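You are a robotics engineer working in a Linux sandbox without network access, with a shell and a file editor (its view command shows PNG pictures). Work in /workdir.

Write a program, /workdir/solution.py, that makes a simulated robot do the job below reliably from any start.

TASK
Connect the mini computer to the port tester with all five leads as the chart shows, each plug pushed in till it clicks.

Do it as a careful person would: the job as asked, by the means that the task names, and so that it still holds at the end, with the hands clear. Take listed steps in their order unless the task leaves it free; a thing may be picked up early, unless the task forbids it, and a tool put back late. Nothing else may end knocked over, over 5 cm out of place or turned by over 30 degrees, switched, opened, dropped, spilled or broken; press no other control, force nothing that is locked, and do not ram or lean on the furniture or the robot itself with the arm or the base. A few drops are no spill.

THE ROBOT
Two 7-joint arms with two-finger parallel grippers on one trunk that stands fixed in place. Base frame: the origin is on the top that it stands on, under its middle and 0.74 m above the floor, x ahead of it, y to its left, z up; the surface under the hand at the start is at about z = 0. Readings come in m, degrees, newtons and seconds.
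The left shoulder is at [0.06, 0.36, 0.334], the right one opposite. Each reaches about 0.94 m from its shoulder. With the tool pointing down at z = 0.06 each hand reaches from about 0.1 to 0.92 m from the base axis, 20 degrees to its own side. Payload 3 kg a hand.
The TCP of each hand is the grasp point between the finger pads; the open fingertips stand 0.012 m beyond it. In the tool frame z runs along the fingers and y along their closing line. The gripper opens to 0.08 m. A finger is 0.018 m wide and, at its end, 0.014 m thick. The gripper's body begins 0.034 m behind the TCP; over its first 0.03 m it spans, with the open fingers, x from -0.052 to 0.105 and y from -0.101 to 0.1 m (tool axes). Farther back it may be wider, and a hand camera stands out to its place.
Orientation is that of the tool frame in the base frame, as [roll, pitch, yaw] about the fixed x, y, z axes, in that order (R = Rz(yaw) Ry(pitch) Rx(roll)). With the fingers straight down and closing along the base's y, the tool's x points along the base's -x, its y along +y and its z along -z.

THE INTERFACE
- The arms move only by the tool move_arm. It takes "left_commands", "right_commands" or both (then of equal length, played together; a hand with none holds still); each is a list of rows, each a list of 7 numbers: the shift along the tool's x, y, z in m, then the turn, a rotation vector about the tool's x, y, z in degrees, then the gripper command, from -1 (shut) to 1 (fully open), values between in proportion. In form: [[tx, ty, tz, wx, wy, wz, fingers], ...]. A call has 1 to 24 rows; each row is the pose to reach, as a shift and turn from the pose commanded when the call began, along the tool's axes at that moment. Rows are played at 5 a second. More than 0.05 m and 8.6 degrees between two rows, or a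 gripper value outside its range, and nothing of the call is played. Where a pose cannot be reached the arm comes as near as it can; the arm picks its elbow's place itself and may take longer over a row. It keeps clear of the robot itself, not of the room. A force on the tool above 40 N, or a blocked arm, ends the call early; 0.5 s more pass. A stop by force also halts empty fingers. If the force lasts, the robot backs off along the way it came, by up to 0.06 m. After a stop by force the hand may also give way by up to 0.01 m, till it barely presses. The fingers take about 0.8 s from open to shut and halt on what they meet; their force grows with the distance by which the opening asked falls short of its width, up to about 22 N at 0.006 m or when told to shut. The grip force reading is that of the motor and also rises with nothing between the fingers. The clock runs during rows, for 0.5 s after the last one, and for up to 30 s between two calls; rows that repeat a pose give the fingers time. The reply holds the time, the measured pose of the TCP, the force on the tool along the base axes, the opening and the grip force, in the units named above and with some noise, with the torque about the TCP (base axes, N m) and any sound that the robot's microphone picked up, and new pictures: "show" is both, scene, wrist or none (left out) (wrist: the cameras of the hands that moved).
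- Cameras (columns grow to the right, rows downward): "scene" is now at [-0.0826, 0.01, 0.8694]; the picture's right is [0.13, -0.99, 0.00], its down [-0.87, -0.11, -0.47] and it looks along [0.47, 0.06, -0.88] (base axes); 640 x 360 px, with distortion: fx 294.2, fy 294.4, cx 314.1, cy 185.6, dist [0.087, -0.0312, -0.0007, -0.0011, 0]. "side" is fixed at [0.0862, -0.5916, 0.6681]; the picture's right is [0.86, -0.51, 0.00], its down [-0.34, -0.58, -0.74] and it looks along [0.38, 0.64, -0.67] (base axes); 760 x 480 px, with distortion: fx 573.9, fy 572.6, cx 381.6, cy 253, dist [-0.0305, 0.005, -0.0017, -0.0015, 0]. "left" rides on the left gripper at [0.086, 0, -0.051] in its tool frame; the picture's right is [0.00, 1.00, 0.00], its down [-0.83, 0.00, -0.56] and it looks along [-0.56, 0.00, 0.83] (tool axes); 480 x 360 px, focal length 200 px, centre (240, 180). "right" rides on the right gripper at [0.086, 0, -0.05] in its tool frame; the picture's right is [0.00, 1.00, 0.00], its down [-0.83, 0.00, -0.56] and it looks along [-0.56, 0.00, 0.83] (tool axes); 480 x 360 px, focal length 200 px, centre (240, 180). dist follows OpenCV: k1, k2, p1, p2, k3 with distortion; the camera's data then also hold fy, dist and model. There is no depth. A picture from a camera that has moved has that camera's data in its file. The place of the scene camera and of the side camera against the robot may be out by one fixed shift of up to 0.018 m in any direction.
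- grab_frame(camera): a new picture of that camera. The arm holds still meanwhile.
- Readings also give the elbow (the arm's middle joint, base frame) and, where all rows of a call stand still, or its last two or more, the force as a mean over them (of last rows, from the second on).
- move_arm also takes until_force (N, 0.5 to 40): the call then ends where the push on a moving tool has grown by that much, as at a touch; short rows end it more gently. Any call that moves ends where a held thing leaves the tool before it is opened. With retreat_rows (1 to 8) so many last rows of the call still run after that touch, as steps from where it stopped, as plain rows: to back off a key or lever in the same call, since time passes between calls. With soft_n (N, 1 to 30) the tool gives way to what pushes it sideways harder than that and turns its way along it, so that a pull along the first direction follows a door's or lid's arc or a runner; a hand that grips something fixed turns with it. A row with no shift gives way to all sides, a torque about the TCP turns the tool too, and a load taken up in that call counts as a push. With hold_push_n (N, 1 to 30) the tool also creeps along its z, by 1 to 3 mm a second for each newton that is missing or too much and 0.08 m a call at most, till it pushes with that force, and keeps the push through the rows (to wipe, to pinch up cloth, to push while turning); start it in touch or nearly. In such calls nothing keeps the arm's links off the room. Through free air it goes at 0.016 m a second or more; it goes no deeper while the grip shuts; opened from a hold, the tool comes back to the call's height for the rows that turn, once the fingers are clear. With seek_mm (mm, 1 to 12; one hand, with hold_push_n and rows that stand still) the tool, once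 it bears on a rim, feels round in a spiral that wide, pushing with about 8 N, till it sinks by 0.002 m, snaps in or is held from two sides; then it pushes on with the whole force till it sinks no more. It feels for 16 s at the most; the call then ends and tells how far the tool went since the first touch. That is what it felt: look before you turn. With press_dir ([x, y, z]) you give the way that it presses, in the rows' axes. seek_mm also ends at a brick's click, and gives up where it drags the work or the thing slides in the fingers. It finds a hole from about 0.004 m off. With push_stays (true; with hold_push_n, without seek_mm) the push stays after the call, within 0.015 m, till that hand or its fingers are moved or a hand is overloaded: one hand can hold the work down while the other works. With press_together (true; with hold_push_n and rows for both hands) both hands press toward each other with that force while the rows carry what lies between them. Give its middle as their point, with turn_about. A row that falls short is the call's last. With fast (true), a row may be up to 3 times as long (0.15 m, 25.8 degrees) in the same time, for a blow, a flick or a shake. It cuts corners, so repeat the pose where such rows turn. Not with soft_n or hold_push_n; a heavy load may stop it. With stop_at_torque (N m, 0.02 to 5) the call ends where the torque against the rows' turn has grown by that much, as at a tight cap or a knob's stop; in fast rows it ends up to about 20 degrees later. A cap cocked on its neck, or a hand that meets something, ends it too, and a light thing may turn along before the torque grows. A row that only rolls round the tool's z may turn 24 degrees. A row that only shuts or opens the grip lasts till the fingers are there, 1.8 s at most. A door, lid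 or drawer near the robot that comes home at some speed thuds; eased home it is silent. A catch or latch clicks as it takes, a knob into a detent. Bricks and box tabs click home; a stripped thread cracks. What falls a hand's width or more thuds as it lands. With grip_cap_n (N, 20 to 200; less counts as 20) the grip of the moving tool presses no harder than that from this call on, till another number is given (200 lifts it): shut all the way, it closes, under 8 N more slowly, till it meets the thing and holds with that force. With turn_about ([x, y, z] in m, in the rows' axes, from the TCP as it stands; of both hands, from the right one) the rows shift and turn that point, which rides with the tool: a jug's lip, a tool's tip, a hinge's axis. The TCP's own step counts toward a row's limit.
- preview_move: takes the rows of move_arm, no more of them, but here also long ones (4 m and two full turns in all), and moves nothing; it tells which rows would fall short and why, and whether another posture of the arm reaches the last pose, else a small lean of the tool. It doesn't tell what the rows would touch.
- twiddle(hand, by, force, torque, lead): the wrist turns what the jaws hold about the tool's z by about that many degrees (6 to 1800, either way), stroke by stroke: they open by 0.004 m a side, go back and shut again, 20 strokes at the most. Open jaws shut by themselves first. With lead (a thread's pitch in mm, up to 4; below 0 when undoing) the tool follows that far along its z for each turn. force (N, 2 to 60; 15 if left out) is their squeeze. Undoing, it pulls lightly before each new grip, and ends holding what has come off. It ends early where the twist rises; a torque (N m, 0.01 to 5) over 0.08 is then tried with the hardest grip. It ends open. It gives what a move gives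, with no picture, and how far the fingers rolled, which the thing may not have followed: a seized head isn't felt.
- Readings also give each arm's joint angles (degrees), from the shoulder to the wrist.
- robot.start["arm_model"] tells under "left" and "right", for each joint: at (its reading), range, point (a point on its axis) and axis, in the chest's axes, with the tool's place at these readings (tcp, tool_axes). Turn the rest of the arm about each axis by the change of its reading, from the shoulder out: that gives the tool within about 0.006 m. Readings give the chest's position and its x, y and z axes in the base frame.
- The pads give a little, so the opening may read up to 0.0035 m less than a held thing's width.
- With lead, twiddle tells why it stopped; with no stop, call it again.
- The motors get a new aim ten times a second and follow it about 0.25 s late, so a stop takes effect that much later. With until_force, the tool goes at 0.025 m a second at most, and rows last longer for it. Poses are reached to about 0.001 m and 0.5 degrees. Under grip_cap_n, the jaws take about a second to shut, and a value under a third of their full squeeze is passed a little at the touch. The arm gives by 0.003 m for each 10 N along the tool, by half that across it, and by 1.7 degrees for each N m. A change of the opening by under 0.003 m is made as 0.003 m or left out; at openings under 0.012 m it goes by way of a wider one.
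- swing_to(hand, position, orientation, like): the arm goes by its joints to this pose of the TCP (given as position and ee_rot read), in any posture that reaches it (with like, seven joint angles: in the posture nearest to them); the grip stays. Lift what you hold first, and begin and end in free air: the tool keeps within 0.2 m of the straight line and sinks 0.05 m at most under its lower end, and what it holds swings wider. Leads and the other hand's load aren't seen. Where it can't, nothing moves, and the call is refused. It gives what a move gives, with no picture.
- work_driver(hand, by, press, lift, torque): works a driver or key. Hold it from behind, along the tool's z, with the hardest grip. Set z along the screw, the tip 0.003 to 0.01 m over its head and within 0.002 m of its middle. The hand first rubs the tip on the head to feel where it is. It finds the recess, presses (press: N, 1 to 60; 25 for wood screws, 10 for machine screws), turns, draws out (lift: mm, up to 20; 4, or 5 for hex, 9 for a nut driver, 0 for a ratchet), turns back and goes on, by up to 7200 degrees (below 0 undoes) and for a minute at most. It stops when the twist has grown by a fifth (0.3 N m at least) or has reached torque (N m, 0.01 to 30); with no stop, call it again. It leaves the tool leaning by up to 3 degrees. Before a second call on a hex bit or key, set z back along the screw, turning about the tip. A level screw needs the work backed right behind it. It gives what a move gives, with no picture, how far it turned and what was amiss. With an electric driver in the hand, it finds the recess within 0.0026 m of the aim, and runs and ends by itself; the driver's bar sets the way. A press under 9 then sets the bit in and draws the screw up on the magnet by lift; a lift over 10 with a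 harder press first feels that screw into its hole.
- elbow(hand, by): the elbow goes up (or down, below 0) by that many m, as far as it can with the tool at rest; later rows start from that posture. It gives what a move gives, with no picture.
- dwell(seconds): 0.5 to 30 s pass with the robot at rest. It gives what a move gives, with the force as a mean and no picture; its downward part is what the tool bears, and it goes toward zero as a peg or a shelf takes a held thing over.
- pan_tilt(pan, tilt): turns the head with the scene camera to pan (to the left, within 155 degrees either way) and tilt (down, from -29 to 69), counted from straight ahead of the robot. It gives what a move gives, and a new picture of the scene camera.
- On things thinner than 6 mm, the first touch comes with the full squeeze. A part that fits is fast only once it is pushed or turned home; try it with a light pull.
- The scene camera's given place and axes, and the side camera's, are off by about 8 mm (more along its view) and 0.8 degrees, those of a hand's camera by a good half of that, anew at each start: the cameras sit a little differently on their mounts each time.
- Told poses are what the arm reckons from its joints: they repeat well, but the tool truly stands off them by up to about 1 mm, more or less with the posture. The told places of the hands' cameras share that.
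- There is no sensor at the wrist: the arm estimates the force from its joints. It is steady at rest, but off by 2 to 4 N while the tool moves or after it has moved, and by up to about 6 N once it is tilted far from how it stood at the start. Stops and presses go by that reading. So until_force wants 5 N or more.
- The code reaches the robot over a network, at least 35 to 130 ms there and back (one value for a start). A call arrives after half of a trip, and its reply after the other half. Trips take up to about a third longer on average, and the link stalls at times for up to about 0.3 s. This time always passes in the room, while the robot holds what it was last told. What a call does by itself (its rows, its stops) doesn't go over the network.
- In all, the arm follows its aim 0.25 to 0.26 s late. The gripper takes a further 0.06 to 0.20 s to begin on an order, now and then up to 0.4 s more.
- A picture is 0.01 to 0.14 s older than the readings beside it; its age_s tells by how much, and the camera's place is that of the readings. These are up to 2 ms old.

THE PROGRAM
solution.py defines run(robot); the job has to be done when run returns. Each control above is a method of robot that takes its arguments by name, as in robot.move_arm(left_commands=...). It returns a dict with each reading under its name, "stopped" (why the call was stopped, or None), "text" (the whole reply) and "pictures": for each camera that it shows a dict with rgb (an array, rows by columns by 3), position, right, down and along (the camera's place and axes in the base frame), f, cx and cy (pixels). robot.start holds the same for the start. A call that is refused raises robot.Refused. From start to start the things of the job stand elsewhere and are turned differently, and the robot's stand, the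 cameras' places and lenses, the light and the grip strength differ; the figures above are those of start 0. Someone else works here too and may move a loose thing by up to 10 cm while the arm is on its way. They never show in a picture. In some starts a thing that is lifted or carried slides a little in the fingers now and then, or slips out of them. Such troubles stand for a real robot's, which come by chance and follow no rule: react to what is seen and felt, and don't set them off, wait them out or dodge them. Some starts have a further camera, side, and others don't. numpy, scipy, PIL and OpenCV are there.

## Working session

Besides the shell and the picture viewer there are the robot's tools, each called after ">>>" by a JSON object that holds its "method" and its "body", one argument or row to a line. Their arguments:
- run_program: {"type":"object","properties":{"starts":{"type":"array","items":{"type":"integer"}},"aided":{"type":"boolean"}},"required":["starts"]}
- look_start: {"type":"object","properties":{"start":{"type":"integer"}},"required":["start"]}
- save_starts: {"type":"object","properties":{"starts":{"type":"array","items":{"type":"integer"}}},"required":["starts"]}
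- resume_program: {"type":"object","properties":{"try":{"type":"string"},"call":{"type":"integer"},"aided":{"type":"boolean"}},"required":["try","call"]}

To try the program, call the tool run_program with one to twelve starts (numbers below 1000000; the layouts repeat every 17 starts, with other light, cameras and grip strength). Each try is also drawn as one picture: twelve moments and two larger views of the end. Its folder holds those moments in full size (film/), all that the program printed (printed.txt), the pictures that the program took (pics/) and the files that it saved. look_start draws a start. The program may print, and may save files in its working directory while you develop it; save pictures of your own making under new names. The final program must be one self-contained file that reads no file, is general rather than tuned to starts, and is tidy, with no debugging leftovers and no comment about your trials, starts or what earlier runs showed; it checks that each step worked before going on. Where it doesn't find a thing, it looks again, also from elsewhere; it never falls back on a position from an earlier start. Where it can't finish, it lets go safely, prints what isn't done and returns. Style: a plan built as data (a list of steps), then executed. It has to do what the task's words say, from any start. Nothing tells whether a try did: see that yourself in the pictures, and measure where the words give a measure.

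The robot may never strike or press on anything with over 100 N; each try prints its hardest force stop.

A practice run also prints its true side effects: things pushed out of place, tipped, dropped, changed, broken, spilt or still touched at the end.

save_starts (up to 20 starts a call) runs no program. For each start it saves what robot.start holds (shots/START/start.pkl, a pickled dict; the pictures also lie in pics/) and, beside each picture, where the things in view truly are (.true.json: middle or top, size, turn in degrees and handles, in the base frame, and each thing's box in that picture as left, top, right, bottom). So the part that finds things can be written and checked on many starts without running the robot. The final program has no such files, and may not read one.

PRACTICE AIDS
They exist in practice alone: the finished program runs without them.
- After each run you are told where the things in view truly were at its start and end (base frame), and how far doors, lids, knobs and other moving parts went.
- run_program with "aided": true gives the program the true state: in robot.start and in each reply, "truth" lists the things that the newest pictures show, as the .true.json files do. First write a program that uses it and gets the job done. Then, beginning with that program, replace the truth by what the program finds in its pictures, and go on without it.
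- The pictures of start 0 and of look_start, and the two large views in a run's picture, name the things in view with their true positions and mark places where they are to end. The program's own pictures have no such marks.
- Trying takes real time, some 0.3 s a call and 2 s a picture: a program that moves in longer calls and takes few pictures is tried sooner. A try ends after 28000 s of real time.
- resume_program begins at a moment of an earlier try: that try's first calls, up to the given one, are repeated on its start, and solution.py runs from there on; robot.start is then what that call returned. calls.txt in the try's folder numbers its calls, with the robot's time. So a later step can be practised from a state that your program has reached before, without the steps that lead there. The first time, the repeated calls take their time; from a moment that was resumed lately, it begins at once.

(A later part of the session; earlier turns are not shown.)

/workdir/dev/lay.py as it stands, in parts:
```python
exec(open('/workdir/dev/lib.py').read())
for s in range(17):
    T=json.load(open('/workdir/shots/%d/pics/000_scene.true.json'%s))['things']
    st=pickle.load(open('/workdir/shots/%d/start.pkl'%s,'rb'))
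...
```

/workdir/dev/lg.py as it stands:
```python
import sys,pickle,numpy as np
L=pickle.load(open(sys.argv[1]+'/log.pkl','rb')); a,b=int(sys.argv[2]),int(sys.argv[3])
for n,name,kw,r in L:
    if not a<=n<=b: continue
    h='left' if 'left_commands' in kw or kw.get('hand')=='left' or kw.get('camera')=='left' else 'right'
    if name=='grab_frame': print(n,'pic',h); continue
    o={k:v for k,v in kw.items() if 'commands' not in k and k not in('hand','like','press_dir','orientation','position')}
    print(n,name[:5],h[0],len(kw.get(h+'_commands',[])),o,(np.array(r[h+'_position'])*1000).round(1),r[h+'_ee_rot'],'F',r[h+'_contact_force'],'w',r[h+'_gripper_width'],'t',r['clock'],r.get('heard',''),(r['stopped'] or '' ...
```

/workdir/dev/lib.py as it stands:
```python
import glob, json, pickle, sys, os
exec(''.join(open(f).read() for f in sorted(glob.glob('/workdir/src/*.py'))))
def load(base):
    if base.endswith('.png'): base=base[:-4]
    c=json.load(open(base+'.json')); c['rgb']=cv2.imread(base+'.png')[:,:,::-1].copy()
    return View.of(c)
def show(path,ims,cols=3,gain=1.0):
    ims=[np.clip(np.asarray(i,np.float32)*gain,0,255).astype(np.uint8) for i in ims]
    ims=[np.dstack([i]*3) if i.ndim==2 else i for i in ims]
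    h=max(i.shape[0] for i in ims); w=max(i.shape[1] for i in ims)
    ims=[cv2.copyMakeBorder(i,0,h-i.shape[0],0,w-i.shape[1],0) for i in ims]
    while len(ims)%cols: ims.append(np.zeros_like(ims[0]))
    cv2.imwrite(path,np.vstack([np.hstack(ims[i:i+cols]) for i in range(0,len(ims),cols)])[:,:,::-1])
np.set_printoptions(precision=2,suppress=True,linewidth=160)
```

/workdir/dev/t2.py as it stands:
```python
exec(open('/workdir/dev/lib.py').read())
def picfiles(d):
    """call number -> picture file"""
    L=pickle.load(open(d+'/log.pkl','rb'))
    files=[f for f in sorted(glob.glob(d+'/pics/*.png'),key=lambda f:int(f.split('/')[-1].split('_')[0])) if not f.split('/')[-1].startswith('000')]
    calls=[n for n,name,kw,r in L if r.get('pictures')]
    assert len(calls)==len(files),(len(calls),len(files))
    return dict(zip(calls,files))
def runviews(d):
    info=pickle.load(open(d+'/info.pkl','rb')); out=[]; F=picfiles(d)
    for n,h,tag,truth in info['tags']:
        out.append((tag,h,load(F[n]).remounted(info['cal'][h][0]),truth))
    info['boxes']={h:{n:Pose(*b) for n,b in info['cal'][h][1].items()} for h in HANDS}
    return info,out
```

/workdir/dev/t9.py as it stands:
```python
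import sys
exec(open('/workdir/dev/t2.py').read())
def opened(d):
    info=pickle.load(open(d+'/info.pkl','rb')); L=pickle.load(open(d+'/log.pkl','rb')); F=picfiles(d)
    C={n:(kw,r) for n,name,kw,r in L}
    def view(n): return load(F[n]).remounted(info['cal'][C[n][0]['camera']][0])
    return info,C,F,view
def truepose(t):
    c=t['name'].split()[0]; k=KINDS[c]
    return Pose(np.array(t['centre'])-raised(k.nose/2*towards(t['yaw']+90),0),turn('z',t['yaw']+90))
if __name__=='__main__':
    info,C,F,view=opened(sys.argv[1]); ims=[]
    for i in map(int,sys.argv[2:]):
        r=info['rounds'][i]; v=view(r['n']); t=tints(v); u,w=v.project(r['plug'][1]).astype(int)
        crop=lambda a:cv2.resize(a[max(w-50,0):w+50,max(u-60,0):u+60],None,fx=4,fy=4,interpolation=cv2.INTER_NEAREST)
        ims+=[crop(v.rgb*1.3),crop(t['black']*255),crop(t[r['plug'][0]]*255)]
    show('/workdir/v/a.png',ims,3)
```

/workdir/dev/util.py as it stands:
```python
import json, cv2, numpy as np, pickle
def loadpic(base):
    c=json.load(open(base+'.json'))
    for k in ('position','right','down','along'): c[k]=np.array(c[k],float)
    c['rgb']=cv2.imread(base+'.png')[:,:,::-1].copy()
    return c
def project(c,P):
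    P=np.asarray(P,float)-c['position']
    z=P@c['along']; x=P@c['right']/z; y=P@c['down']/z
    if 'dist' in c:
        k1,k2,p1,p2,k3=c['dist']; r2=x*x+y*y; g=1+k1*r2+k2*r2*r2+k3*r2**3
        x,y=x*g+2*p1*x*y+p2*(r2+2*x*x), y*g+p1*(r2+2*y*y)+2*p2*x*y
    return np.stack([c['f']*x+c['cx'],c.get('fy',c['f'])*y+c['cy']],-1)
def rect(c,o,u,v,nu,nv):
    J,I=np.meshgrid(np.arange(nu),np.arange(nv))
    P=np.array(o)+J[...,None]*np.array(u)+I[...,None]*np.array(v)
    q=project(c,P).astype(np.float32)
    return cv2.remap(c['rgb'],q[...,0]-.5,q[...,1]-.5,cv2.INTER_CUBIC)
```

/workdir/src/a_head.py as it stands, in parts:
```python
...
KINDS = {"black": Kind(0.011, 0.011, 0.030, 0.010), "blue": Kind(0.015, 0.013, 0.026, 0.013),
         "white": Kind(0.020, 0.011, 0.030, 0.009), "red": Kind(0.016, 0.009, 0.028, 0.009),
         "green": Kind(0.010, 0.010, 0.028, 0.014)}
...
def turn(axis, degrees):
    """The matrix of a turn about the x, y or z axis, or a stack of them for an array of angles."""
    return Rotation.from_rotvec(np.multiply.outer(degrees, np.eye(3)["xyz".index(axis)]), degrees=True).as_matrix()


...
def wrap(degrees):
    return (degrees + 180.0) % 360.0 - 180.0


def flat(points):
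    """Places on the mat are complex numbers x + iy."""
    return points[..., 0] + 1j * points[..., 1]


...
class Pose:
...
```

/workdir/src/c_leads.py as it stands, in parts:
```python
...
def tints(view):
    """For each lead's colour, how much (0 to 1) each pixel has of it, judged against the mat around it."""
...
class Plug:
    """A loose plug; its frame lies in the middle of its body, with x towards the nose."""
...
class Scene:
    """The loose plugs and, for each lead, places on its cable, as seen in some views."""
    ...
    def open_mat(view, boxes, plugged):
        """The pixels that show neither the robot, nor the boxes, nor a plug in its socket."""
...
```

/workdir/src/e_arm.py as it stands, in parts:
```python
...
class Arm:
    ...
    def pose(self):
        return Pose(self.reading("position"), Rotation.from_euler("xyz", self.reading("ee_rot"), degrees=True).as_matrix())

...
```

```bash
cd /workdir; python dev/lg.py runs/008_start1 190 201 | cut -c1-300; python dev/lg.py runs/008_start1 122 127 | cut -c1-300;  python dev/lg.py runs/007_start34 58 63 | cut -c1-300; python - <<'E'
import pickle
L=pickle.load(open('/workdir/runs/007_start34/log.pkl','rb'))
for n,name,kw,r in L:
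    if n==62: print(kw,r['stopped'])
L=pickle.load(open('/workdir/runs/008_start1/log.pkl','rb'))
for n,name,kw,r in L:
    if n in(125,196): print(kw,r['stopped'])
E
```

```text
190 pic left
191 move_ l 13 {} [ 261.1 -208.1  114.6] [-180.0, 11.9, 130.9] F [-0.2, 1.6, 0.2] w 0.0 t 359.9    
192 pic left
193 move_ l 5 {} [ 261.  -209.2   54.5] [-180.0, 11.9, 130.9] F [-1.2, 0.8, 0.3] w 0.019 t 362.1    
194 move_ l 5 {'until_force': 8} [ 261.9 -210.    31.3] [-180.0, 11.9, 130.9] F [-0.4, 0.7, 0.4] w 0.019 t 363.6    
195 move_ l 11 {'until_force': 6} [ 260.8 -209.3   14.6] [179.9, 12.2, 130.6] F [-0.8, 1.4, 1.2] w 0.019 t 366.4    
196 move_ l 2 {} [ 260.6 -209.2   14.1] [179.9, 12.2, 130.6] F [-2.1, 2.0, 1.0] w 0.0103 t 367.2  in row 1 (left hand): the force on the tool passed its limit at 40 N (the readings are from after the   
197 move_ l 14 {} [327.3 -76.7  70.7] [179.9, 12.2, 179.9] F [-1.2, -0.7, 0.1] w 0.0099 t 370.6    
198 pic left
199 move_ l 10 {'until_force': 8} [346.9 -77.6  38.4] [-179.7, 11.9, -179.6] F [-0.2, 1.0, 0.1] w 0.0099 t 373.2    
200 move_ l 10 {'until_force': 6} [359.9 -77.2  38. ] [179.7, 12.0, 179.8] F [-4.0, 1.7, 2.0] w 0.0099 t 375.8    
201 move_ l 5 {'hold_push_n': 27, 'seek_mm': 4} [368.6 -75.7  39.6] [179.4, 11.0, 179.3] F [-1.7, 1.0, -0.8] w 0.0099 t 378.9 snap in row 5 (left hand): it sank and bears again, or is held from two sides; the commanded pose is now th [[0.0084, 0.0002, 0.0003]] 
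122 move_ r 7 {} [294.  254.7  53.4] [-179.8, -0.1, -89.7] F [-1.2, 1.0, -0.8] w 0.0 t 225.6    
123 move_ r 5 {'until_force': 8} [295.2 255.6  29. ] [179.7, 0.0, -89.7] F [-1.5, 0.5, -0.6] w 0.0 t 227.1    
124 move_ r 11 {'until_force': 6} [294.2 254.1  13.5] [-179.9, -0.1, -89.7] F [-0.5, -0.1, 1.7] w 0.0 t 229.9    
125 move_ r 8 {'until_force': 9} [308.8 251.2  14.9] [-179.9, 0.0, -89.7] F [-0.2, 0.9, -2.0] w 0.0 t 231.3  in row 5 (right hand): the force on the tool passed its limit at 40 N (the readings are from after the  
126 move_ r 3 {} [308.5 251.8 113.5] [-179.9, 0.0, -89.7] F [-0.7, 1.6, -3.4] w 0.0 t 232.5    
127 move_ r 14 {} [341.7 200.2 250.3] [179.9, -24.9, -179.9] F [0.7, 2.0, -2.0] w 0.0 t 235.9    
58 move_ r 10 {} [401.6 218.5 110.6] [-179.8, 10.0, -180.0] F [0.1, -1.6, 1.4] w 0.0 t 91.0    
59 pic right
60 move_ r 5 {} [395.9 217.7  32.9] [179.7, 0.0, 179.9] F [0.1, -0.4, 0.2] w 0.0 t 92.7    
61 move_ r 7 {'until_force': 5} [395.2 217.7  28.3] [179.7, 0.0, 179.9] F [-0.3, -0.4, 1.0] w 0.0 t 94.4  in row 5 (right hand): the force on the tool changed by as much as was asked; the commanded pose now l  
62 move_ r 15 {'hold_push_n': 7} [395.5 287.2  18.2] [-179.8, 0.1, 180.0] F [0.9, 0.5, 2.5] w 0.0 t 98.2  in row 15 (right hand): the force on the tool passed its limit at 88 N (the readings are from after th  
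63 move_ r 1 {} [392.7 286.4  47.9] [-179.8, 0.1, 180.0] F [0.4, -1.0, 0.7] w 0.0 t 99.1    
{'right_commands': [[0.0, 0.0, 0.0, 0.0, 0.0, 0.0, -1.0], [0.0, 0.0, 0.0, 0.0, 0.0, 0.0, -1.0], [1.0181082134408381e-05, 0.005833244486892625, 3.054307583012436e-05, 0.0, 0.0, 0.0, -1.0], [2.0362164268816763e-05, 0.01166648897378525, 6.108615166024872e-05, 0.0, 0.0, 0.0, -1.0], [3.0543246403225144e-05, 0.017499733460677874, 9.162922749037308e-05, 0.0, 0.0, 0.0, -1.0], [4.0724328537633525e-05, 0.0233329779475705, 0.0001221723033205009, 0.0, 0.0, 0.0, -1.0], [5.0905410671986395e-05, 0.029166222434463124, 0.00015271537915062527, 0.0, 0.0, 0.0, -1.0], [6.108649280639478e-05, 0.03499946692135575, 0.00018325845498074964, 0.0, 0.0, 0.0, -1.0], [7.126757494080316e-05, 0.040832711408248346, 0.000213801530810874, 0.0, 0.0, 0.0, -1.0], [8.144865707521154e-05, 0.046665955895141, 0.0002443446066410018, 0.0, 0.0, 0.0, -1.0], [9.162973920961992e-05, 0.052499200382033595, 0.0002748876824711262, 0.0, 0.0, 0.0, -1.0], [0.0001018108213440283, 0.05833244486892625, 0.00030543075830125055, 0.0, 0.0, 0.0, -1.0], [0.00011199190347843668, 0.06416568935581884, 0.0003359738341313749, 0.0, 0.0, 0.0, -1.0], [0.00012217298561284506, 0.0699989338427115, 0.00036651690996150274, 0.0, 0.0, 0.0, -1.0], [0.00012217298561284506, 0.0699989338427115, 0.00036651690996150274, 0.0, 0.0, 0.0, -1.0]], 'hold_push_n': 7} stopped in row 15 (right hand): the force on the tool passed its limit at 88 N (the readings are from after the stop); the commanded pose is now the measured one
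{'right_commands': [[0.0008658889537074832, -0.004732084629277822, 9.770319268761693e-06, 0.0, 0.0, 0.0, -1.0], [0.0017317779074149664, -0.009464169258555588, 1.9540638537523386e-05, 0.0, 0.0, 0.0, -1.0], [0.002597666861122422, -0.01419625388783341, 2.9310957806283344e-05, 0.0, 0.0, 0.0, -1.0], [0.003463555814829905, -0.01892833851711123, 3.908127707504504e-05, 0.0, 0.0, 0.0, -1.0], [0.004329444768537388, -0.023660423146388943, 4.885159634380673e-05, 0.0, 0.0, 0.0, -1.0], [0.0051953337222448714, -0.028392507775666764, 5.862191561256842e-05, 0.0, 0.0, 0.0, -1.0], [0.006061222675952355, -0.03312459240494453, 6.839223488133012e-05, 0.0, 0.0, 0.0, -1.0], [0.006927111629659838, -0.03785667703422235, 7.816255415009181e-05, 0.0, 0.0, 0.0, -1.0]], 'until_force': 9} stopped in row 5 (right hand): the force on the tool passed its limit at 40 N (the readings are from after the stop); the commanded pose is now the measured one
{'left_commands': [[0.0, 0.0, 0.0, 0.0, 0.0, 0.0, -1.0], [0.0, 0.0, 0.0, 0.0, 0.0, 0.0, -1.0]]} stopped in row 1 (left hand): the force on the tool passed its limit at 40 N (the readings are from after the stop); the commanded pose is now the measured one
```

```bash
cd /workdir; cat > dev/t10.py <<'E'
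import sys
__name__='x'
exec(open('/workdir/dev/t9.py').read())
ims=[]
info,C,F,view=opened('runs/008_start15')
boxes={n:Pose(*b) for n,b in info['cal']['right'][1].items()}
for n in (22,30):
    v=view(n); up=lambda a:cv2.resize(a[:240],None,fx=1.7,fy=1.7,interpolation=cv2.INTER_CUBIC)
    ims+=[up(v.rgb*1.5),up(tints(v)['blue']*200+50*Scene.open_mat(v,boxes,()))]
show('v/a.png',ims,2)
sc=Scene([view(22),view(24)],boxes,set())
for p in sc.plugs: print(p.colour,p.pose.p,p.score)
E
python dev/t10.py
```

```text
black [ 0.25 -0.19  0.01] 0.9812971129390697
black [0.34 0.29 0.01] 0.9458947509124928
red [ 0.2  -0.17  0.  ] 1.2497430513237013
red [0.25 0.32 0.  ] 1.2269094403188823
green [0.4  0.31 0.01] 1.226977509161579
green [ 0.31 -0.18  0.01] 1.2091281795735187
```

View /workdir/v/a.png

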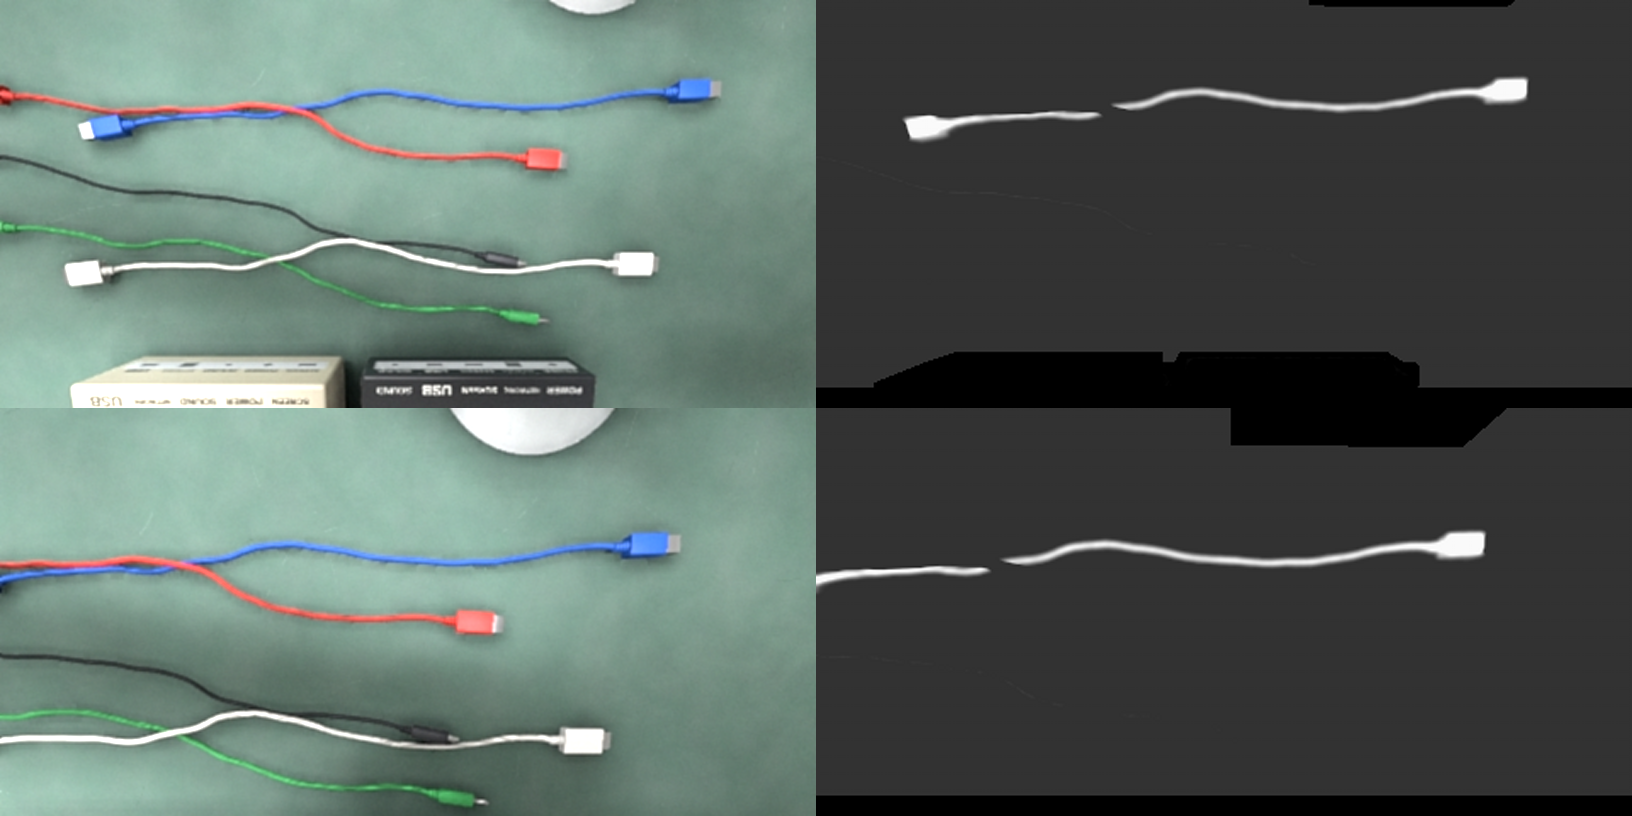

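```bash
cd /workdir; cat > dev/t10.py <<'E'
import sys
__name__='x'
exec(open('/workdir/dev/t9.py').read())
ims=[]
info,C,F,view=opened('runs/008_start15')
boxes={n:Pose(*b) for n,b in info['cal']['right'][1].items()}
for n in (24,26):
    v=view(n); t=tints(v); m=Scene.open_mat(v,boxes,())
    ims+=[v.rgb*1.5,t['blue']*200+50*m,t['white']*200+50*m]
show('v/a.png',ims,3)
E
python dev/t10.py
```

```text
(no output)
```

View /workdir/v/a.png

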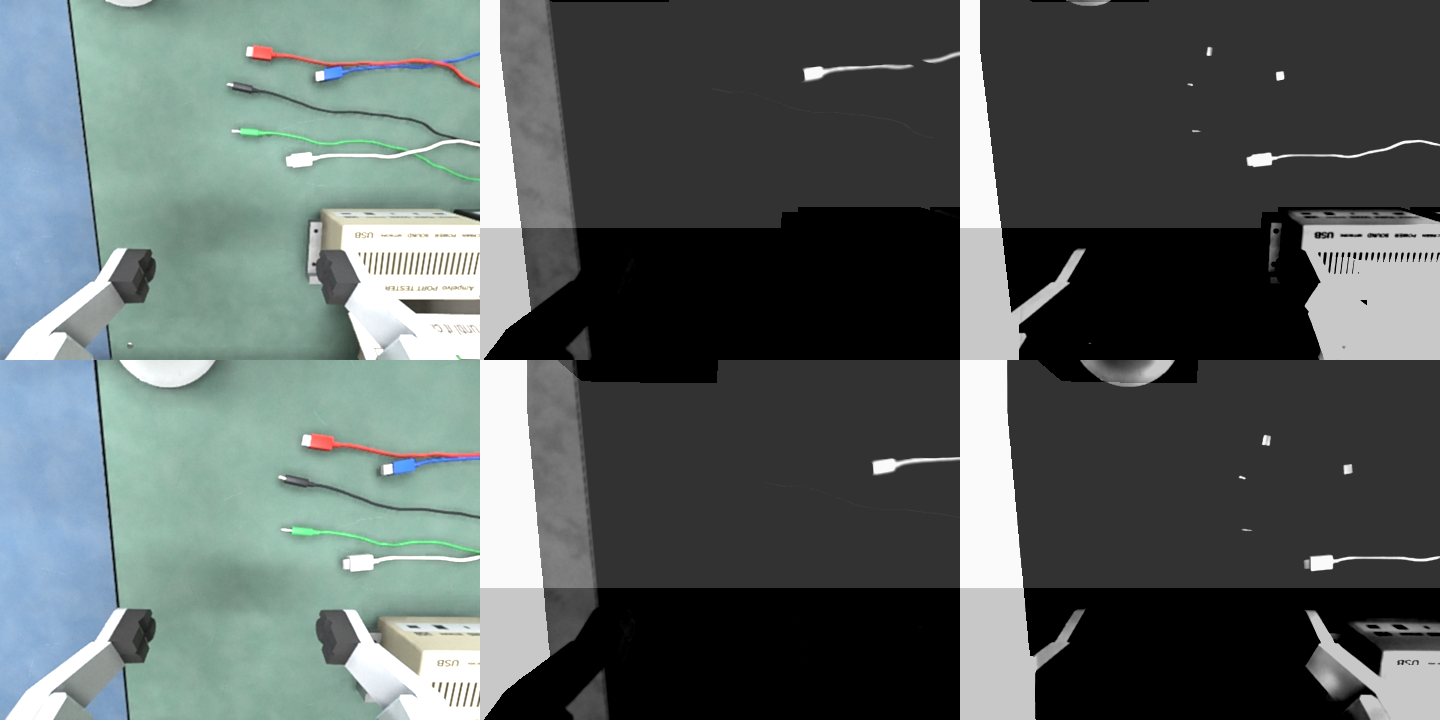

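```bash
cd /workdir; cat > dev/t10.py <<'E'
exec(open('/workdir/dev/lib.py').read())
exec(open('/workdir/dev/util.py').read())
ims=[]
for s in range(17):
    c=loadpic('shots/%d/pics/000_scene'%s)
    im=rect(c,[0.9,0.9,0],[0,-0.004,0],[-0.004,0,0],450,250).astype(np.float32)
    im*=110/im.mean()
    for y in (0.6,0.5,-0.5,-0.6): cv2.line(im,(int((0.9-y)/0.004),100),(int((0.9-y)/0.004),130),(255,255,0),1)
    cv2.putText(im,str(s),(5,15),0,0.5,(255,0,0),1)
    ims.append(im)
show('v/a.png',ims,4)
E
python dev/t10.py
```

```text
(no output)
```

View /workdir/v/a.png

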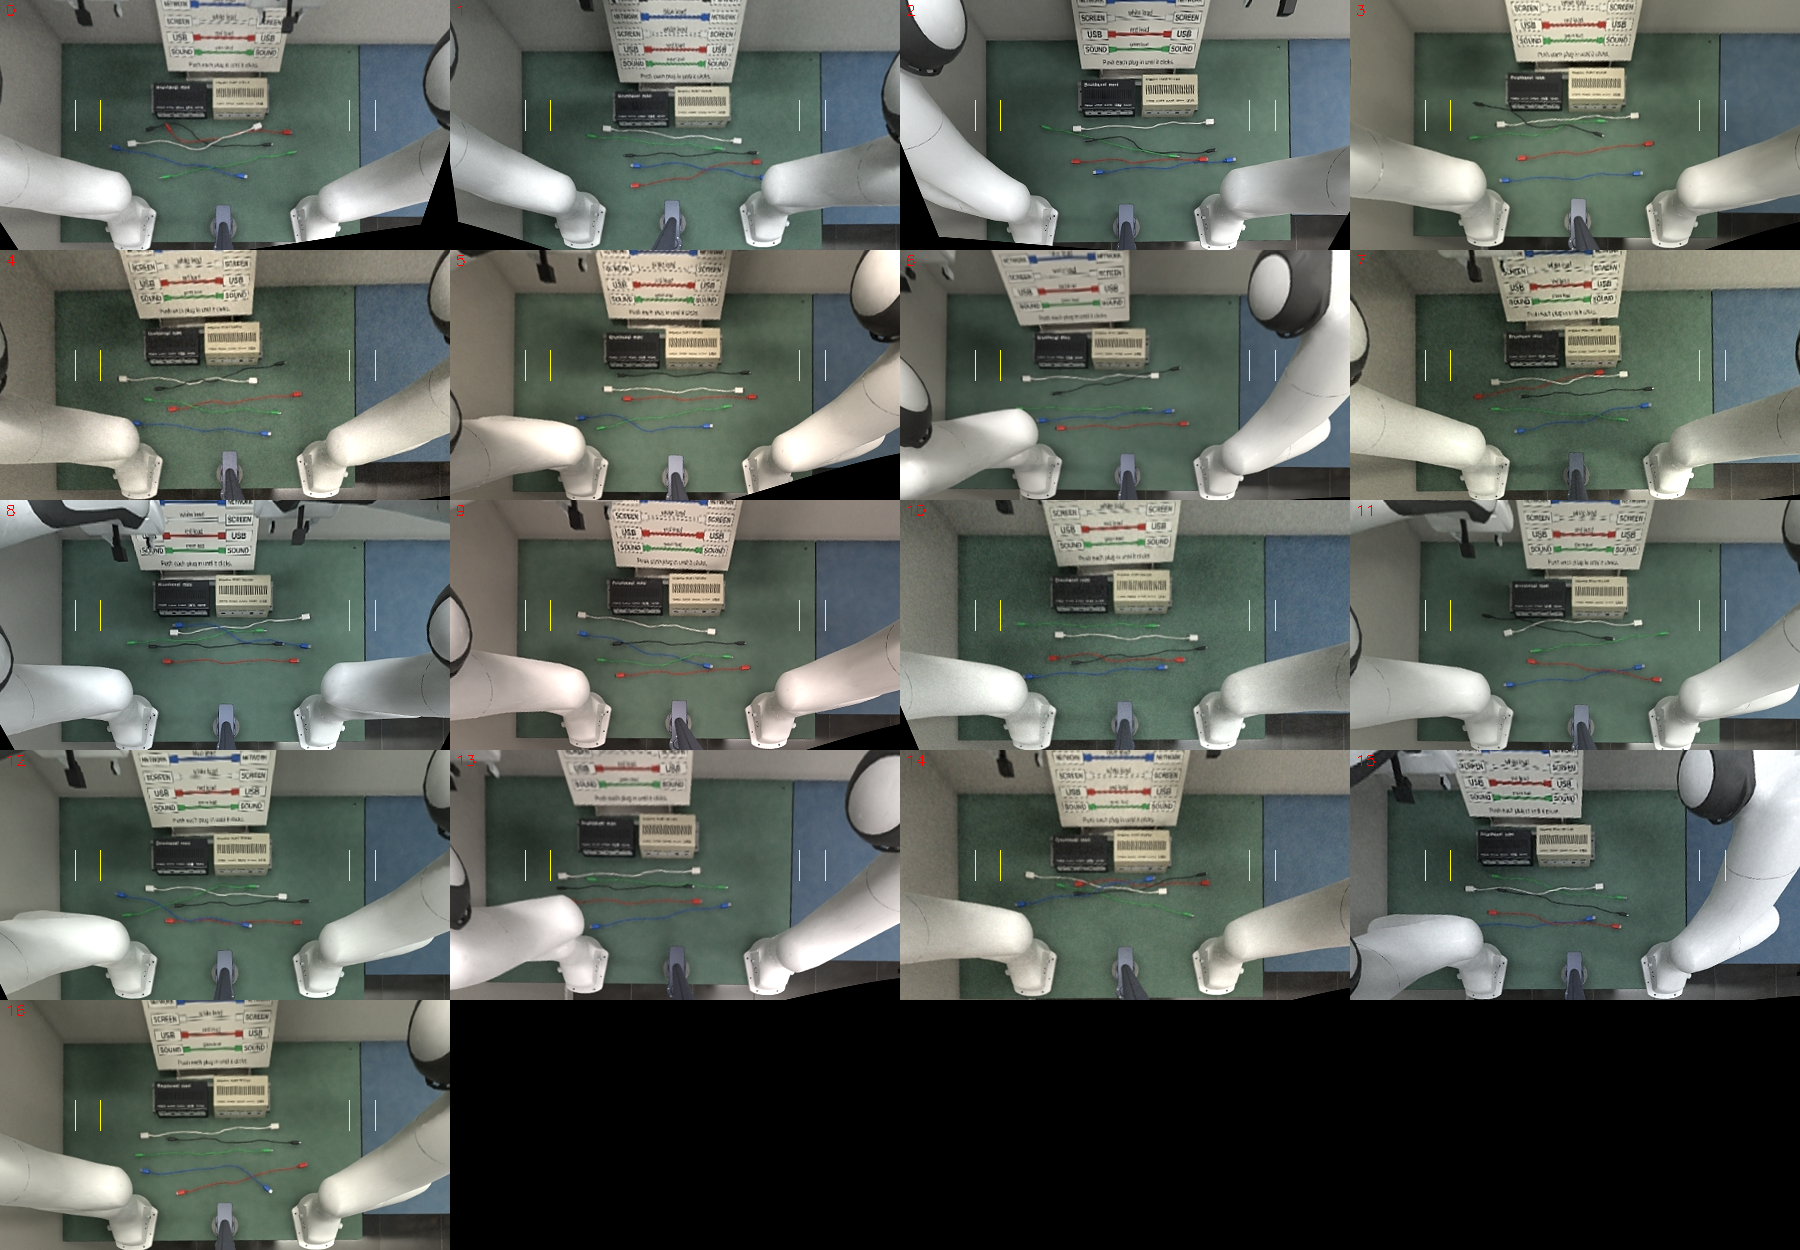

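```bash
cd /workdir; python - <<'E'
import pickle,glob,numpy as np
seen=0
for d in sorted(glob.glob('runs/00[345678]*')):
    try: L=pickle.load(open(d+'/log.pkl','rb'))
    except Exception as e: continue
    for i,(n,name,kw,r) in enumerate(L):
        s=r.get('stopped') or ''
        h='left' if 'left_commands' in kw else 'right'
        if 'changed by as much' in s and r[h+'_position'][2]<0.024:
            if not seen: print(s); seen=1
            print(d[5:],n,h[0],np.round(np.array(r[h+'_position'])*1000,1),r[h+'_ee_rot'][:2],r[h+'_contact_force'],r[h+'_gripper_width'],kw['until_force'],round(kw[h+'_commands'][0][2]*1000,1))
E
```

```text
Traceback (most recent call last):
  File "<stdin>", line 7, in <module>
AttributeError: 'str' object has no attribute 'get'
```

```bash
cd /workdir; python - <<'E'
import pickle,glob,numpy as np
seen=0
for d in sorted(glob.glob('runs/00[5678]*')):
    try: L=pickle.load(open(d+'/log.pkl','rb'))
    except Exception as e: continue
    for i,e in enumerate(L):
        if len(e)!=4 or not isinstance(e[3],dict): continue
        n,name,kw,r=e
        s=r.get('stopped') or ''
        h='left' if 'left_commands' in kw else 'right'
        if 'changed by as much' in s and r[h+'_position'][2]<0.024:
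            if not seen: print(s); seen=1
            print(d[5:],n,h[0],np.round(np.array(r[h+'_position'])*1000,1),r[h+'_ee_rot'][:2],r[h+'_contact_force'],r[h+'_gripper_width'],kw['until_force'],round(kw[h+'_commands'][0][2]*1000,1))
E
python dev/lg.py runs/008_start5 205 232 | cut -c1-200; grep -n "came down\|missed\|hold some" runs/008*/printed.txt
```

```text
stopped in row 5 (left hand): the force on the tool changed by as much as was asked; the commanded pose now lies on the row's line, as far along as the tool got
006_start17 57 l [ 407.5 -104.5   19.2] [-180.0, 20.1] [-0.4, 0.1, 1.8] 0.0 8 3.6
006_start20 57 l [412.6 -55.4  21.8] [-179.9, 19.9] [-1.8, 0.2, 0.7] 0.0 8 3.7
006_start29 48 l [354.7 -75.4  18.1] [-179.8, 20.2] [-2.2, -0.5, 1.4] 0.0 8 3.5
006_start31 57 l [367.4 -65.   22.9] [180.0, 20.0] [-1.1, 1.3, 1.1] 0.0 8 3.4
006_start31 91 r [350.7 132.9  18. ] [179.8, 19.9] [-1.1, -2.6, 2.4] 0.0 8 3.5
007_start34 28 l [ 382.4 -254.1   21.2] [180.0, -0.2] [-0.3, 0.7, 1.1] 0.0 5 1.7
007_start34 36 l [ 333.9 -176.2   23.3] [-179.9, -0.1] [0.2, 1.1, 1.7] 0.0 5 1.7
007_start34 44 l [ 302.4 -272.5   22.6] [179.8, -0.1] [0.0, 1.0, 0.9] 0.0 5 1.7
007_start34 69 r [390.5 319.2  23.3] [-179.9, -0.2] [1.0, -0.4, 1.7] 0.0 5 1.7
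007_start34 77 r [205.1 231.5  22.3] [-179.8, 0.1] [0.6, 0.0, 2.2] 0.0 5 2.0
007_start36 20 l [ 275.4 -189.4   22.3] [179.9, -0.1] [-0.7, 1.4, 1.3] 0.0 5 1.9
007_start36 37 r [389.1 187.7  23.7] [-179.9, -0.3] [1.0, 1.1, 2.4] 0.0 5 2.0
007_start36 45 r [345.3 143.9  23.8] [179.9, 0.1] [-0.9, -1.6, 0.6] 0.0 5 1.8
007_start36 53 r [262.  186.   21.5] [-179.9, 0.2] [0.3, -0.7, 0.9] 0.0 5 1.7
007_start41 36 l [ 345.4 -291.2   23.1] [-179.9, 0.0] [1.1, 1.1, 0.2] 0.0 5 1.7
007_start41 60 r [322.7 203.5  23. ] [-179.9, 0.1] [0.1, -0.6, -1.8] 0.0 5 1.7
007_start42 20 l [ 382.7 -135.8   22.5] [-179.8, 0.0] [-0.7, -0.9, 2.3] 0.0 5 1.7
007_start42 28 l [ 328.2 -206.    23.3] [-179.9, -0.2] [0.3, -0.3, 2.2] 0.0 5 1.7
007_start42 36 l [ 264.4 -265.5   21.6] [-179.8, 0.1] [-0.7, -0.5, 2.4] 0.0 5 1.9
007_start42 60 r [373.5 202.3  23.2] [180.0, 0.0] [-3.6, 1.5, 2.8] 0.0 5 1.7
007_start42 68 r [319.7 287.2  23.1] [179.9, -0.2] [-4.7, -0.8, 2.0] 0.0001 5 1.9
007_start42 76 r [260.4 217.5  21.1] [-179.8, 0.2] [-3.1, 2.3, 0.4] 0.0 5 1.9
007_start48 36 l [ 222.3 -248.7   22.2] [-180.0, 0.0] [-0.6, -1.0, 3.4] 0.0 5 1.7
007_start48 52 r [349.2 176.3  22.7] [179.9, 10.0] [-0.9, 1.2, 1.4] 0.0 5 1.7
007_start48 60 r [337.2 250.9  22.1] [-179.8, -0.2] [-1.5, 0.6, -1.0] 0.0 5 1.9
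008_start1 97 r [280.7 218.3  13.4] [-179.9, 0.1] [1.8, 1.3, -1.0] 0.0 9 0.0
008_start10 69 l [323.7 -75.6  17.1] [-180.0, 12.1] [1.2, 0.4, 4.1] 0.0199 6 1.9
008_start5 213 l [290.8 -48.1  15.5] [-180.0, -0.4] [2.1, 2.3, 4.4] 0.016 6 1.8
008_start5 225 l [291.2 -54.5  15.6] [-179.8, 0.1] [2.3, 1.9, 2.4] 0.016 6 1.8
008_start7 136 l [ 301.8 -128.    12.5] [179.7, 0.1] [0.3, -1.6, 1.5] 0.0158 6 1.9
205 move_ l 3 {} [ 389.3 -200.2  249.6] [-180.0, -25.1, 179.9] F [1.3, 0.8, 1.7] w 0.0 t 406.7    
206 pic left
207 move_ l 13 {} [387.5 200.1 249.7] [179.8, -24.7, -179.5] F [-0.4, 1.2, -1.6] w 0.0 t 409.9    
208 pic left
209 move_ l 13 {} [ 293.5 -201.6  116.7] [-179.7, 12.1, 107.6] F [0.7, 1.1, 3.1] w 0.0 t 413.5    
210 pic left
211 move_ l 8 {} [291.5 -47.3  53. ] [179.8, 0.1, 93.1] F [1.8, 1.3, 2.0] w 0.016 t 416.7    
212 move_ l 5 {'until_force': 8} [290.8 -48.7  29. ] [179.9, 0.1, 92.6] F [0.1, 0.8, 0.2] w 0.016 t 418.2    
213 move_ l 11 {'until_force': 6} [290.8 -48.1  15.5] [-180.0, -0.4, 92.9] F [2.1, 2.3, 4.4] w 0.016 t 420.8  in row 10 (left hand): the force on the tool changed by as much as was asked; the commande
214 move_ l 3 {} [290.8 -48.1  15.6] [-180.0, -0.3, 92.9] F [2.3, 2.1, 3.3] w 0.016 t 422.0    
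215 move_ l 2 {} [290.8 -48.1  15.9] [-180.0, -0.3, 92.9] F [1.8, 2.3, 3.2] w 0.0 t 423.4    
216 move_ l 3 {} [290.8 -47.1 114.9] [-180.0, -0.2, 92.9] F [1.2, 0.6, 1.8] w 0.0 t 424.5    
217 move_ l 14 {} [ 389.3 -201.1  249.7] [179.8, -25.2, 179.9] F [0.5, 0.1, 0.4] w 0.0 t 427.9    
218 pic left
219 move_ l 13 {} [388.  200.2 249. ] [-180.0, -24.7, -179.6] F [1.0, -1.1, -1.1] w 0.0 t 431.1    
220 pic left
221 move_ l 13 {} [ 293.7 -202.   116.5] [179.9, 12.1, 107.6] F [2.3, 1.9, 0.3] w 0.0 t 434.6    
222 pic left
223 move_ l 8 {} [291.  -53.5  53. ] [-179.9, 0.1, 78.0] F [0.7, 0.8, 0.0] w 0.016 t 437.8    
224 move_ l 5 {'until_force': 8} [291.6 -54.1  29.1] [-179.9, 0.1, 78.0] F [2.2, 1.5, 2.8] w 0.016 t 439.4    
225 move_ l 11 {'until_force': 6} [291.2 -54.5  15.6] [-179.8, 0.1, 78.0] F [2.3, 1.9, 2.4] w 0.016 t 442.2  in row 11 (left hand): the force on the tool changed by as much as was asked; the commanded
226 move_ l 3 {} [291.1 -54.5  15.8] [-179.8, 0.1, 78.0] F [2.4, 1.6, 1.2] w 0.016 t 443.4    
227 move_ l 2 {} [291.2 -54.5  16. ] [-179.8, 0.1, 78.0] F [2.1, 2.4, 0.9] w 0.0 t 444.7    
228 move_ l 3 {} [290.3 -53.5 114.3] [-179.9, 0.2, 78.0] F [2.6, 1.7, 0.2] w 0.0 t 445.9    
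229 move_ l 16 {} [ 390.9 -201.2  249.9] [179.9, -25.0, 179.9] F [3.0, 0.4, 1.2] w 0.0 t 449.6    
230 pic left
231 move_ l 13 {} [388.7 200.2 249.8] [180.0, -25.0, 179.8] F [1.1, -0.9, 0.4] w 0.0 t 452.8    
232 pic left
runs/008_start5/printed.txt:37:('black', 'tester') the fingers missed the cable
runs/008_start5/printed.txt:40:('black', 'tester') the fingers missed the cable
```

```bash
cd /workdir; cat > dev/t11.py <<'E'
import sys
__name__='x'
exec(open('/workdir/dev/t9.py').read())
rows=[]
for d in sys.argv[1:]:
    R=pickle.load(open(d+'/info.pkl','rb'))['rounds']
    for i,(r,nx) in enumerate(zip(R,R[1:])):
        acts=[a for a,k in r['steps']]
        if acts[:2]!=['land','drag']: continue
        p,Rm=r['steps'][0][1]['pose']; sh=r['steps'][1][1]['shift']; st=flat(p+0.012*Rm[:,2]); way=sh/abs(sh)
        for c in KINDS:
            pl=[Plug(c,Pose(q,turn('z',h))) for cc,q,h,s in r['plugs'] if cc==c]
            pts=np.concatenate([r['cables'][c]]+[x.points for x in pl])
            if not len(pts): continue
            loc=(pts-st)/way; depth=(abs(sh)+0.01-loc.real).clip(0)*((abs(loc.imag)<0.012)&(loc.real>0))
            if depth.max()<0.015: continue
            con=pts[depth.argmax()]; push=depth.max()
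            for x in pl:
                if abs(x.place-con)>0.25: continue
                aft=[Plug(c,Pose(q,turn('z',h))) for cc,q,h,s in nx['plugs'] if cc==c]
                if not aft: continue
                y=min(aft,key=lambda y:abs(y.place-x.place))
                if abs(y.place-x.place)>0.15: continue
                behind=-((con-x.place)/x.way).real; dis=(y.place-x.place)
                ang=np.degrees(np.angle(way/x.way)); 
                rows.append((behind*1000,abs(con-x.place)*1000,push*1000,abs(ang),(dis/way).real/push,-(dis/x.way).real/push,np.sign(ang)*wrap(y.pose.heading-x.pose.heading),d[-2:],i,c))
for r in sorted(rows): print('behind %4d dist %4d push %3d angle %3d | with %.2f back %.2f turn %4d  %s #%d %s'%r)
E
python dev/t11.py runs/008_start{1,5,7,9,10,15}
```

```text
behind -223 dist  243 push  46 angle 116 | with 0.05 back -0.02 turn -166  t7 #28 black
behind -213 dist  238 push  15 angle 127 | with -0.17 back -0.33 turn    4  t7 #27 black
behind  -24 dist   25 push  48 angle 111 | with 0.06 back 0.03 turn    2  t5 #3 black
behind  -24 dist   24 push  39 angle 136 | with 0.65 back 0.57 turn   17  t1 #12 black
behind  -23 dist   24 push  41 angle 133 | with 0.60 back 0.06 turn   16  t9 #14 white
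behind  -23 dist   23 push  71 angle 153 | with 0.81 back 0.72 turn  -37  t5 #18 red
behind  -21 dist   21 push 108 angle  87 | with 0.15 back 0.02 turn   14  t5 #5 black
behind   -7 dist    9 push  75 angle  81 | with 0.84 back -0.01 turn   24  t5 #6 black
behind   -3 dist    6 push  30 angle  75 | with 0.98 back -0.05 turn   12  t5 #8 black
behind    3 dist    6 push  49 angle  76 | with 0.93 back 0.09 turn   21  t5 #7 black
behind   20 dist   20 push  57 angle  91 | with 0.92 back 0.02 turn   -2  t9 #0 white
behind   21 dist   21 push  33 angle 100 | with 0.97 back 0.13 turn    7  t5 #0 white
behind   22 dist   64 push  37 angle  25 | with 0.59 back -0.59 turn    3  t7 #10 black
behind   31 dist   31 push  46 angle 106 | with 0.67 back 0.06 turn    5  t1 #5 green
behind   35 dist   35 push  80 angle 117 | with 0.89 back 0.41 turn    0  10 #0 green
behind   42 dist   42 push  32 angle  98 | with 1.00 back 0.12 turn    0  t7 #1 white
behind   44 dist   44 push  36 angle  86 | with 1.17 back -0.18 turn    7  t5 #10 black
behind   50 dist   50 push  26 angle  91 | with 1.67 back 0.10 turn   16  t7 #22 white
behind   51 dist   51 push  28 angle  94 | with 1.20 back 0.02 turn    8  t7 #27 blue
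behind   51 dist   51 push  34 angle  72 | with 0.92 back -0.20 turn    0  10 #1 white
behind   51 dist   51 push  77 angle  85 | with 0.92 back -0.12 turn   -2  t9 #15 white
behind   52 dist   52 push  25 angle  72 | with 0.05 back -0.04 turn   -1  t7 #14 black
behind   60 dist   60 push  34 angle 115 | with 0.67 back 0.12 turn    5  t7 #26 blue
behind   61 dist   61 push  32 angle  56 | with 0.03 back -0.01 turn   -1  t7 #21 white
behind   62 dist   62 push  27 angle  59 | with 0.02 back -0.76 turn  -26  t7 #15 black
behind   62 dist   62 push  51 angle  89 | with 1.72 back 0.13 turn   34  t7 #17 white
behind   62 dist   62 push  34 angle  79 | with 0.71 back -0.32 turn  -10  t7 #28 blue
behind   67 dist   67 push  19 angle  74 | with 1.05 back -0.27 turn    0  10 #8 red
behind   67 dist   67 push  29 angle 110 | with 0.55 back 0.32 turn  -14  t7 #23 black
behind   67 dist   67 push  15 angle  63 | with 0.82 back -0.46 turn    2  t9 #8 green
behind   68 dist   68 push  54 angle  81 | with 0.04 back -0.03 turn   -1  t9 #18 red
behind   72 dist   72 push  75 angle  91 | with 0.83 back 0.08 turn   -6  t7 #4 white
behind   72 dist   73 push  32 angle  53 | with 0.10 back 0.01 turn   -3  t7 #13 black
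behind   77 dist   77 push  26 angle 121 | with 0.98 back 0.18 turn    0  t7 #24 blue
behind   79 dist   79 push  25 angle 103 | with 0.51 back 0.20 turn   -3  t9 #9 blue
behind   81 dist   81 push  61 angle  91 | with 0.47 back 0.13 turn  -27  t9 #19 red
behind   84 dist   85 push  23 angle  73 | with 0.05 back -0.10 turn   -7  t1 #8 green
behind   85 dist   86 push  95 angle 103 | with 1.35 back 0.26 turn   45  t5 #26 green
behind   86 dist   86 push  98 angle 115 | with 0.00 back 0.00 turn    0  t5 #25 green
behind   89 dist   89 push  57 angle 116 | with 0.18 back 0.13 turn  -26  t9 #1 black
behind   90 dist   91 push  76 angle 128 | with 0.39 back 0.26 turn  -18  t5 #21 blue
behind   92 dist   93 push  23 angle  91 | with -0.17 back -0.08 turn  -11  t7 #11 black
behind  101 dist  102 push 108 angle  92 | with 0.92 back 0.17 turn    3  t5 #12 black
behind  102 dist  102 push  98 angle 133 | with 0.56 back 0.39 turn  -13  t1 #14 blue
behind  103 dist  103 push 104 angle 108 | with 0.74 back 0.32 turn  -19  10 #10 blue
behind  103 dist  104 push 109 angle  88 | with 0.70 back -0.10 turn   -8  15 #1 green
behind  111 dist  111 push  23 angle  77 | with 0.35 back 0.07 turn  -11  t9 #4 blue
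behind  120 dist  121 push  47 angle  74 | with 0.19 back 0.29 turn  -10  t7 #7 black
behind  121 dist  121 push  15 angle  75 | with 0.06 back -0.02 turn   -1  t1 #6 green
behind  125 dist  125 push  39 angle 128 | with 0.33 back 0.69 turn  -18  t7 #10 white
behind  139 dist  139 push  15 angle  98 | with 0.08 back 0.02 turn  -14  t9 #0 black
behind  143 dist  158 push  33 angle 161 | with 2.20 back 2.19 turn   -9  t7 #25 white
behind  144 dist  144 push  28 angle  96 | with -0.06 back -0.12 turn  -11  t9 #2 green
behind  144 dist  148 push  74 angle  90 | with 0.15 back 0.15 turn  -28  t7 #4 black
behind  147 dist  148 push  27 angle  89 | with 0.19 back 0.07 turn  -11  10 #2 white
behind  150 dist  150 push  42 angle  88 | with 0.07 back 0.05 turn  -17  t1 #0 green
behind  151 dist  152 push  41 angle  72 | with 0.16 back 0.01 turn  -16  t1 #10 black
behind  161 dist  161 push  90 angle  69 | with 0.22 back 0.17 turn  -44  t5 #12 white
behind  181 dist  182 push  25 angle  90 | with 0.13 back 0.02 turn  -11  t7 #10 green
behind  184 dist  184 push  20 angle 111 | with 0.13 back 0.03 turn  -11  t1 #5 black
behind  192 dist  193 push  73 angle 128 | with 0.50 back 0.65 turn  -18  t1 #14 red
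behind  193 dist  198 push  31 angle 128 | with 0.36 back 0.58 turn    3  t7 #31 blue
behind  194 dist  194 push  58 angle  75 | with 0.22 back 0.50 turn  -26  t5 #12 red
behind  198 dist  199 push  38 angle 115 | with 0.08 back 0.25 turn   -4  t9 #2 black
behind  199 dist  202 push  24 angle 168 | with 1.60 back 1.57 turn   -4  t7 #25 green
behind  219 dist  219 push  28 angle 117 | with 0.15 back 0.11 turn   -7  10 #0 white
behind  223 dist  223 push  43 angle  35 | with 0.42 back -0.54 turn   -7  t7 #25 blue
behind  224 dist  225 push  29 angle 134 | with 0.32 back 0.45 turn   -1  t7 #23 blue
behind  224 dist  225 push  19 angle  83 | with 0.01 back 0.02 turn   -2  t7 #10 blue
behind  240 dist  244 push  44 angle 115 | with 1.13 back 2.00 turn  165  t7 #29 black
```

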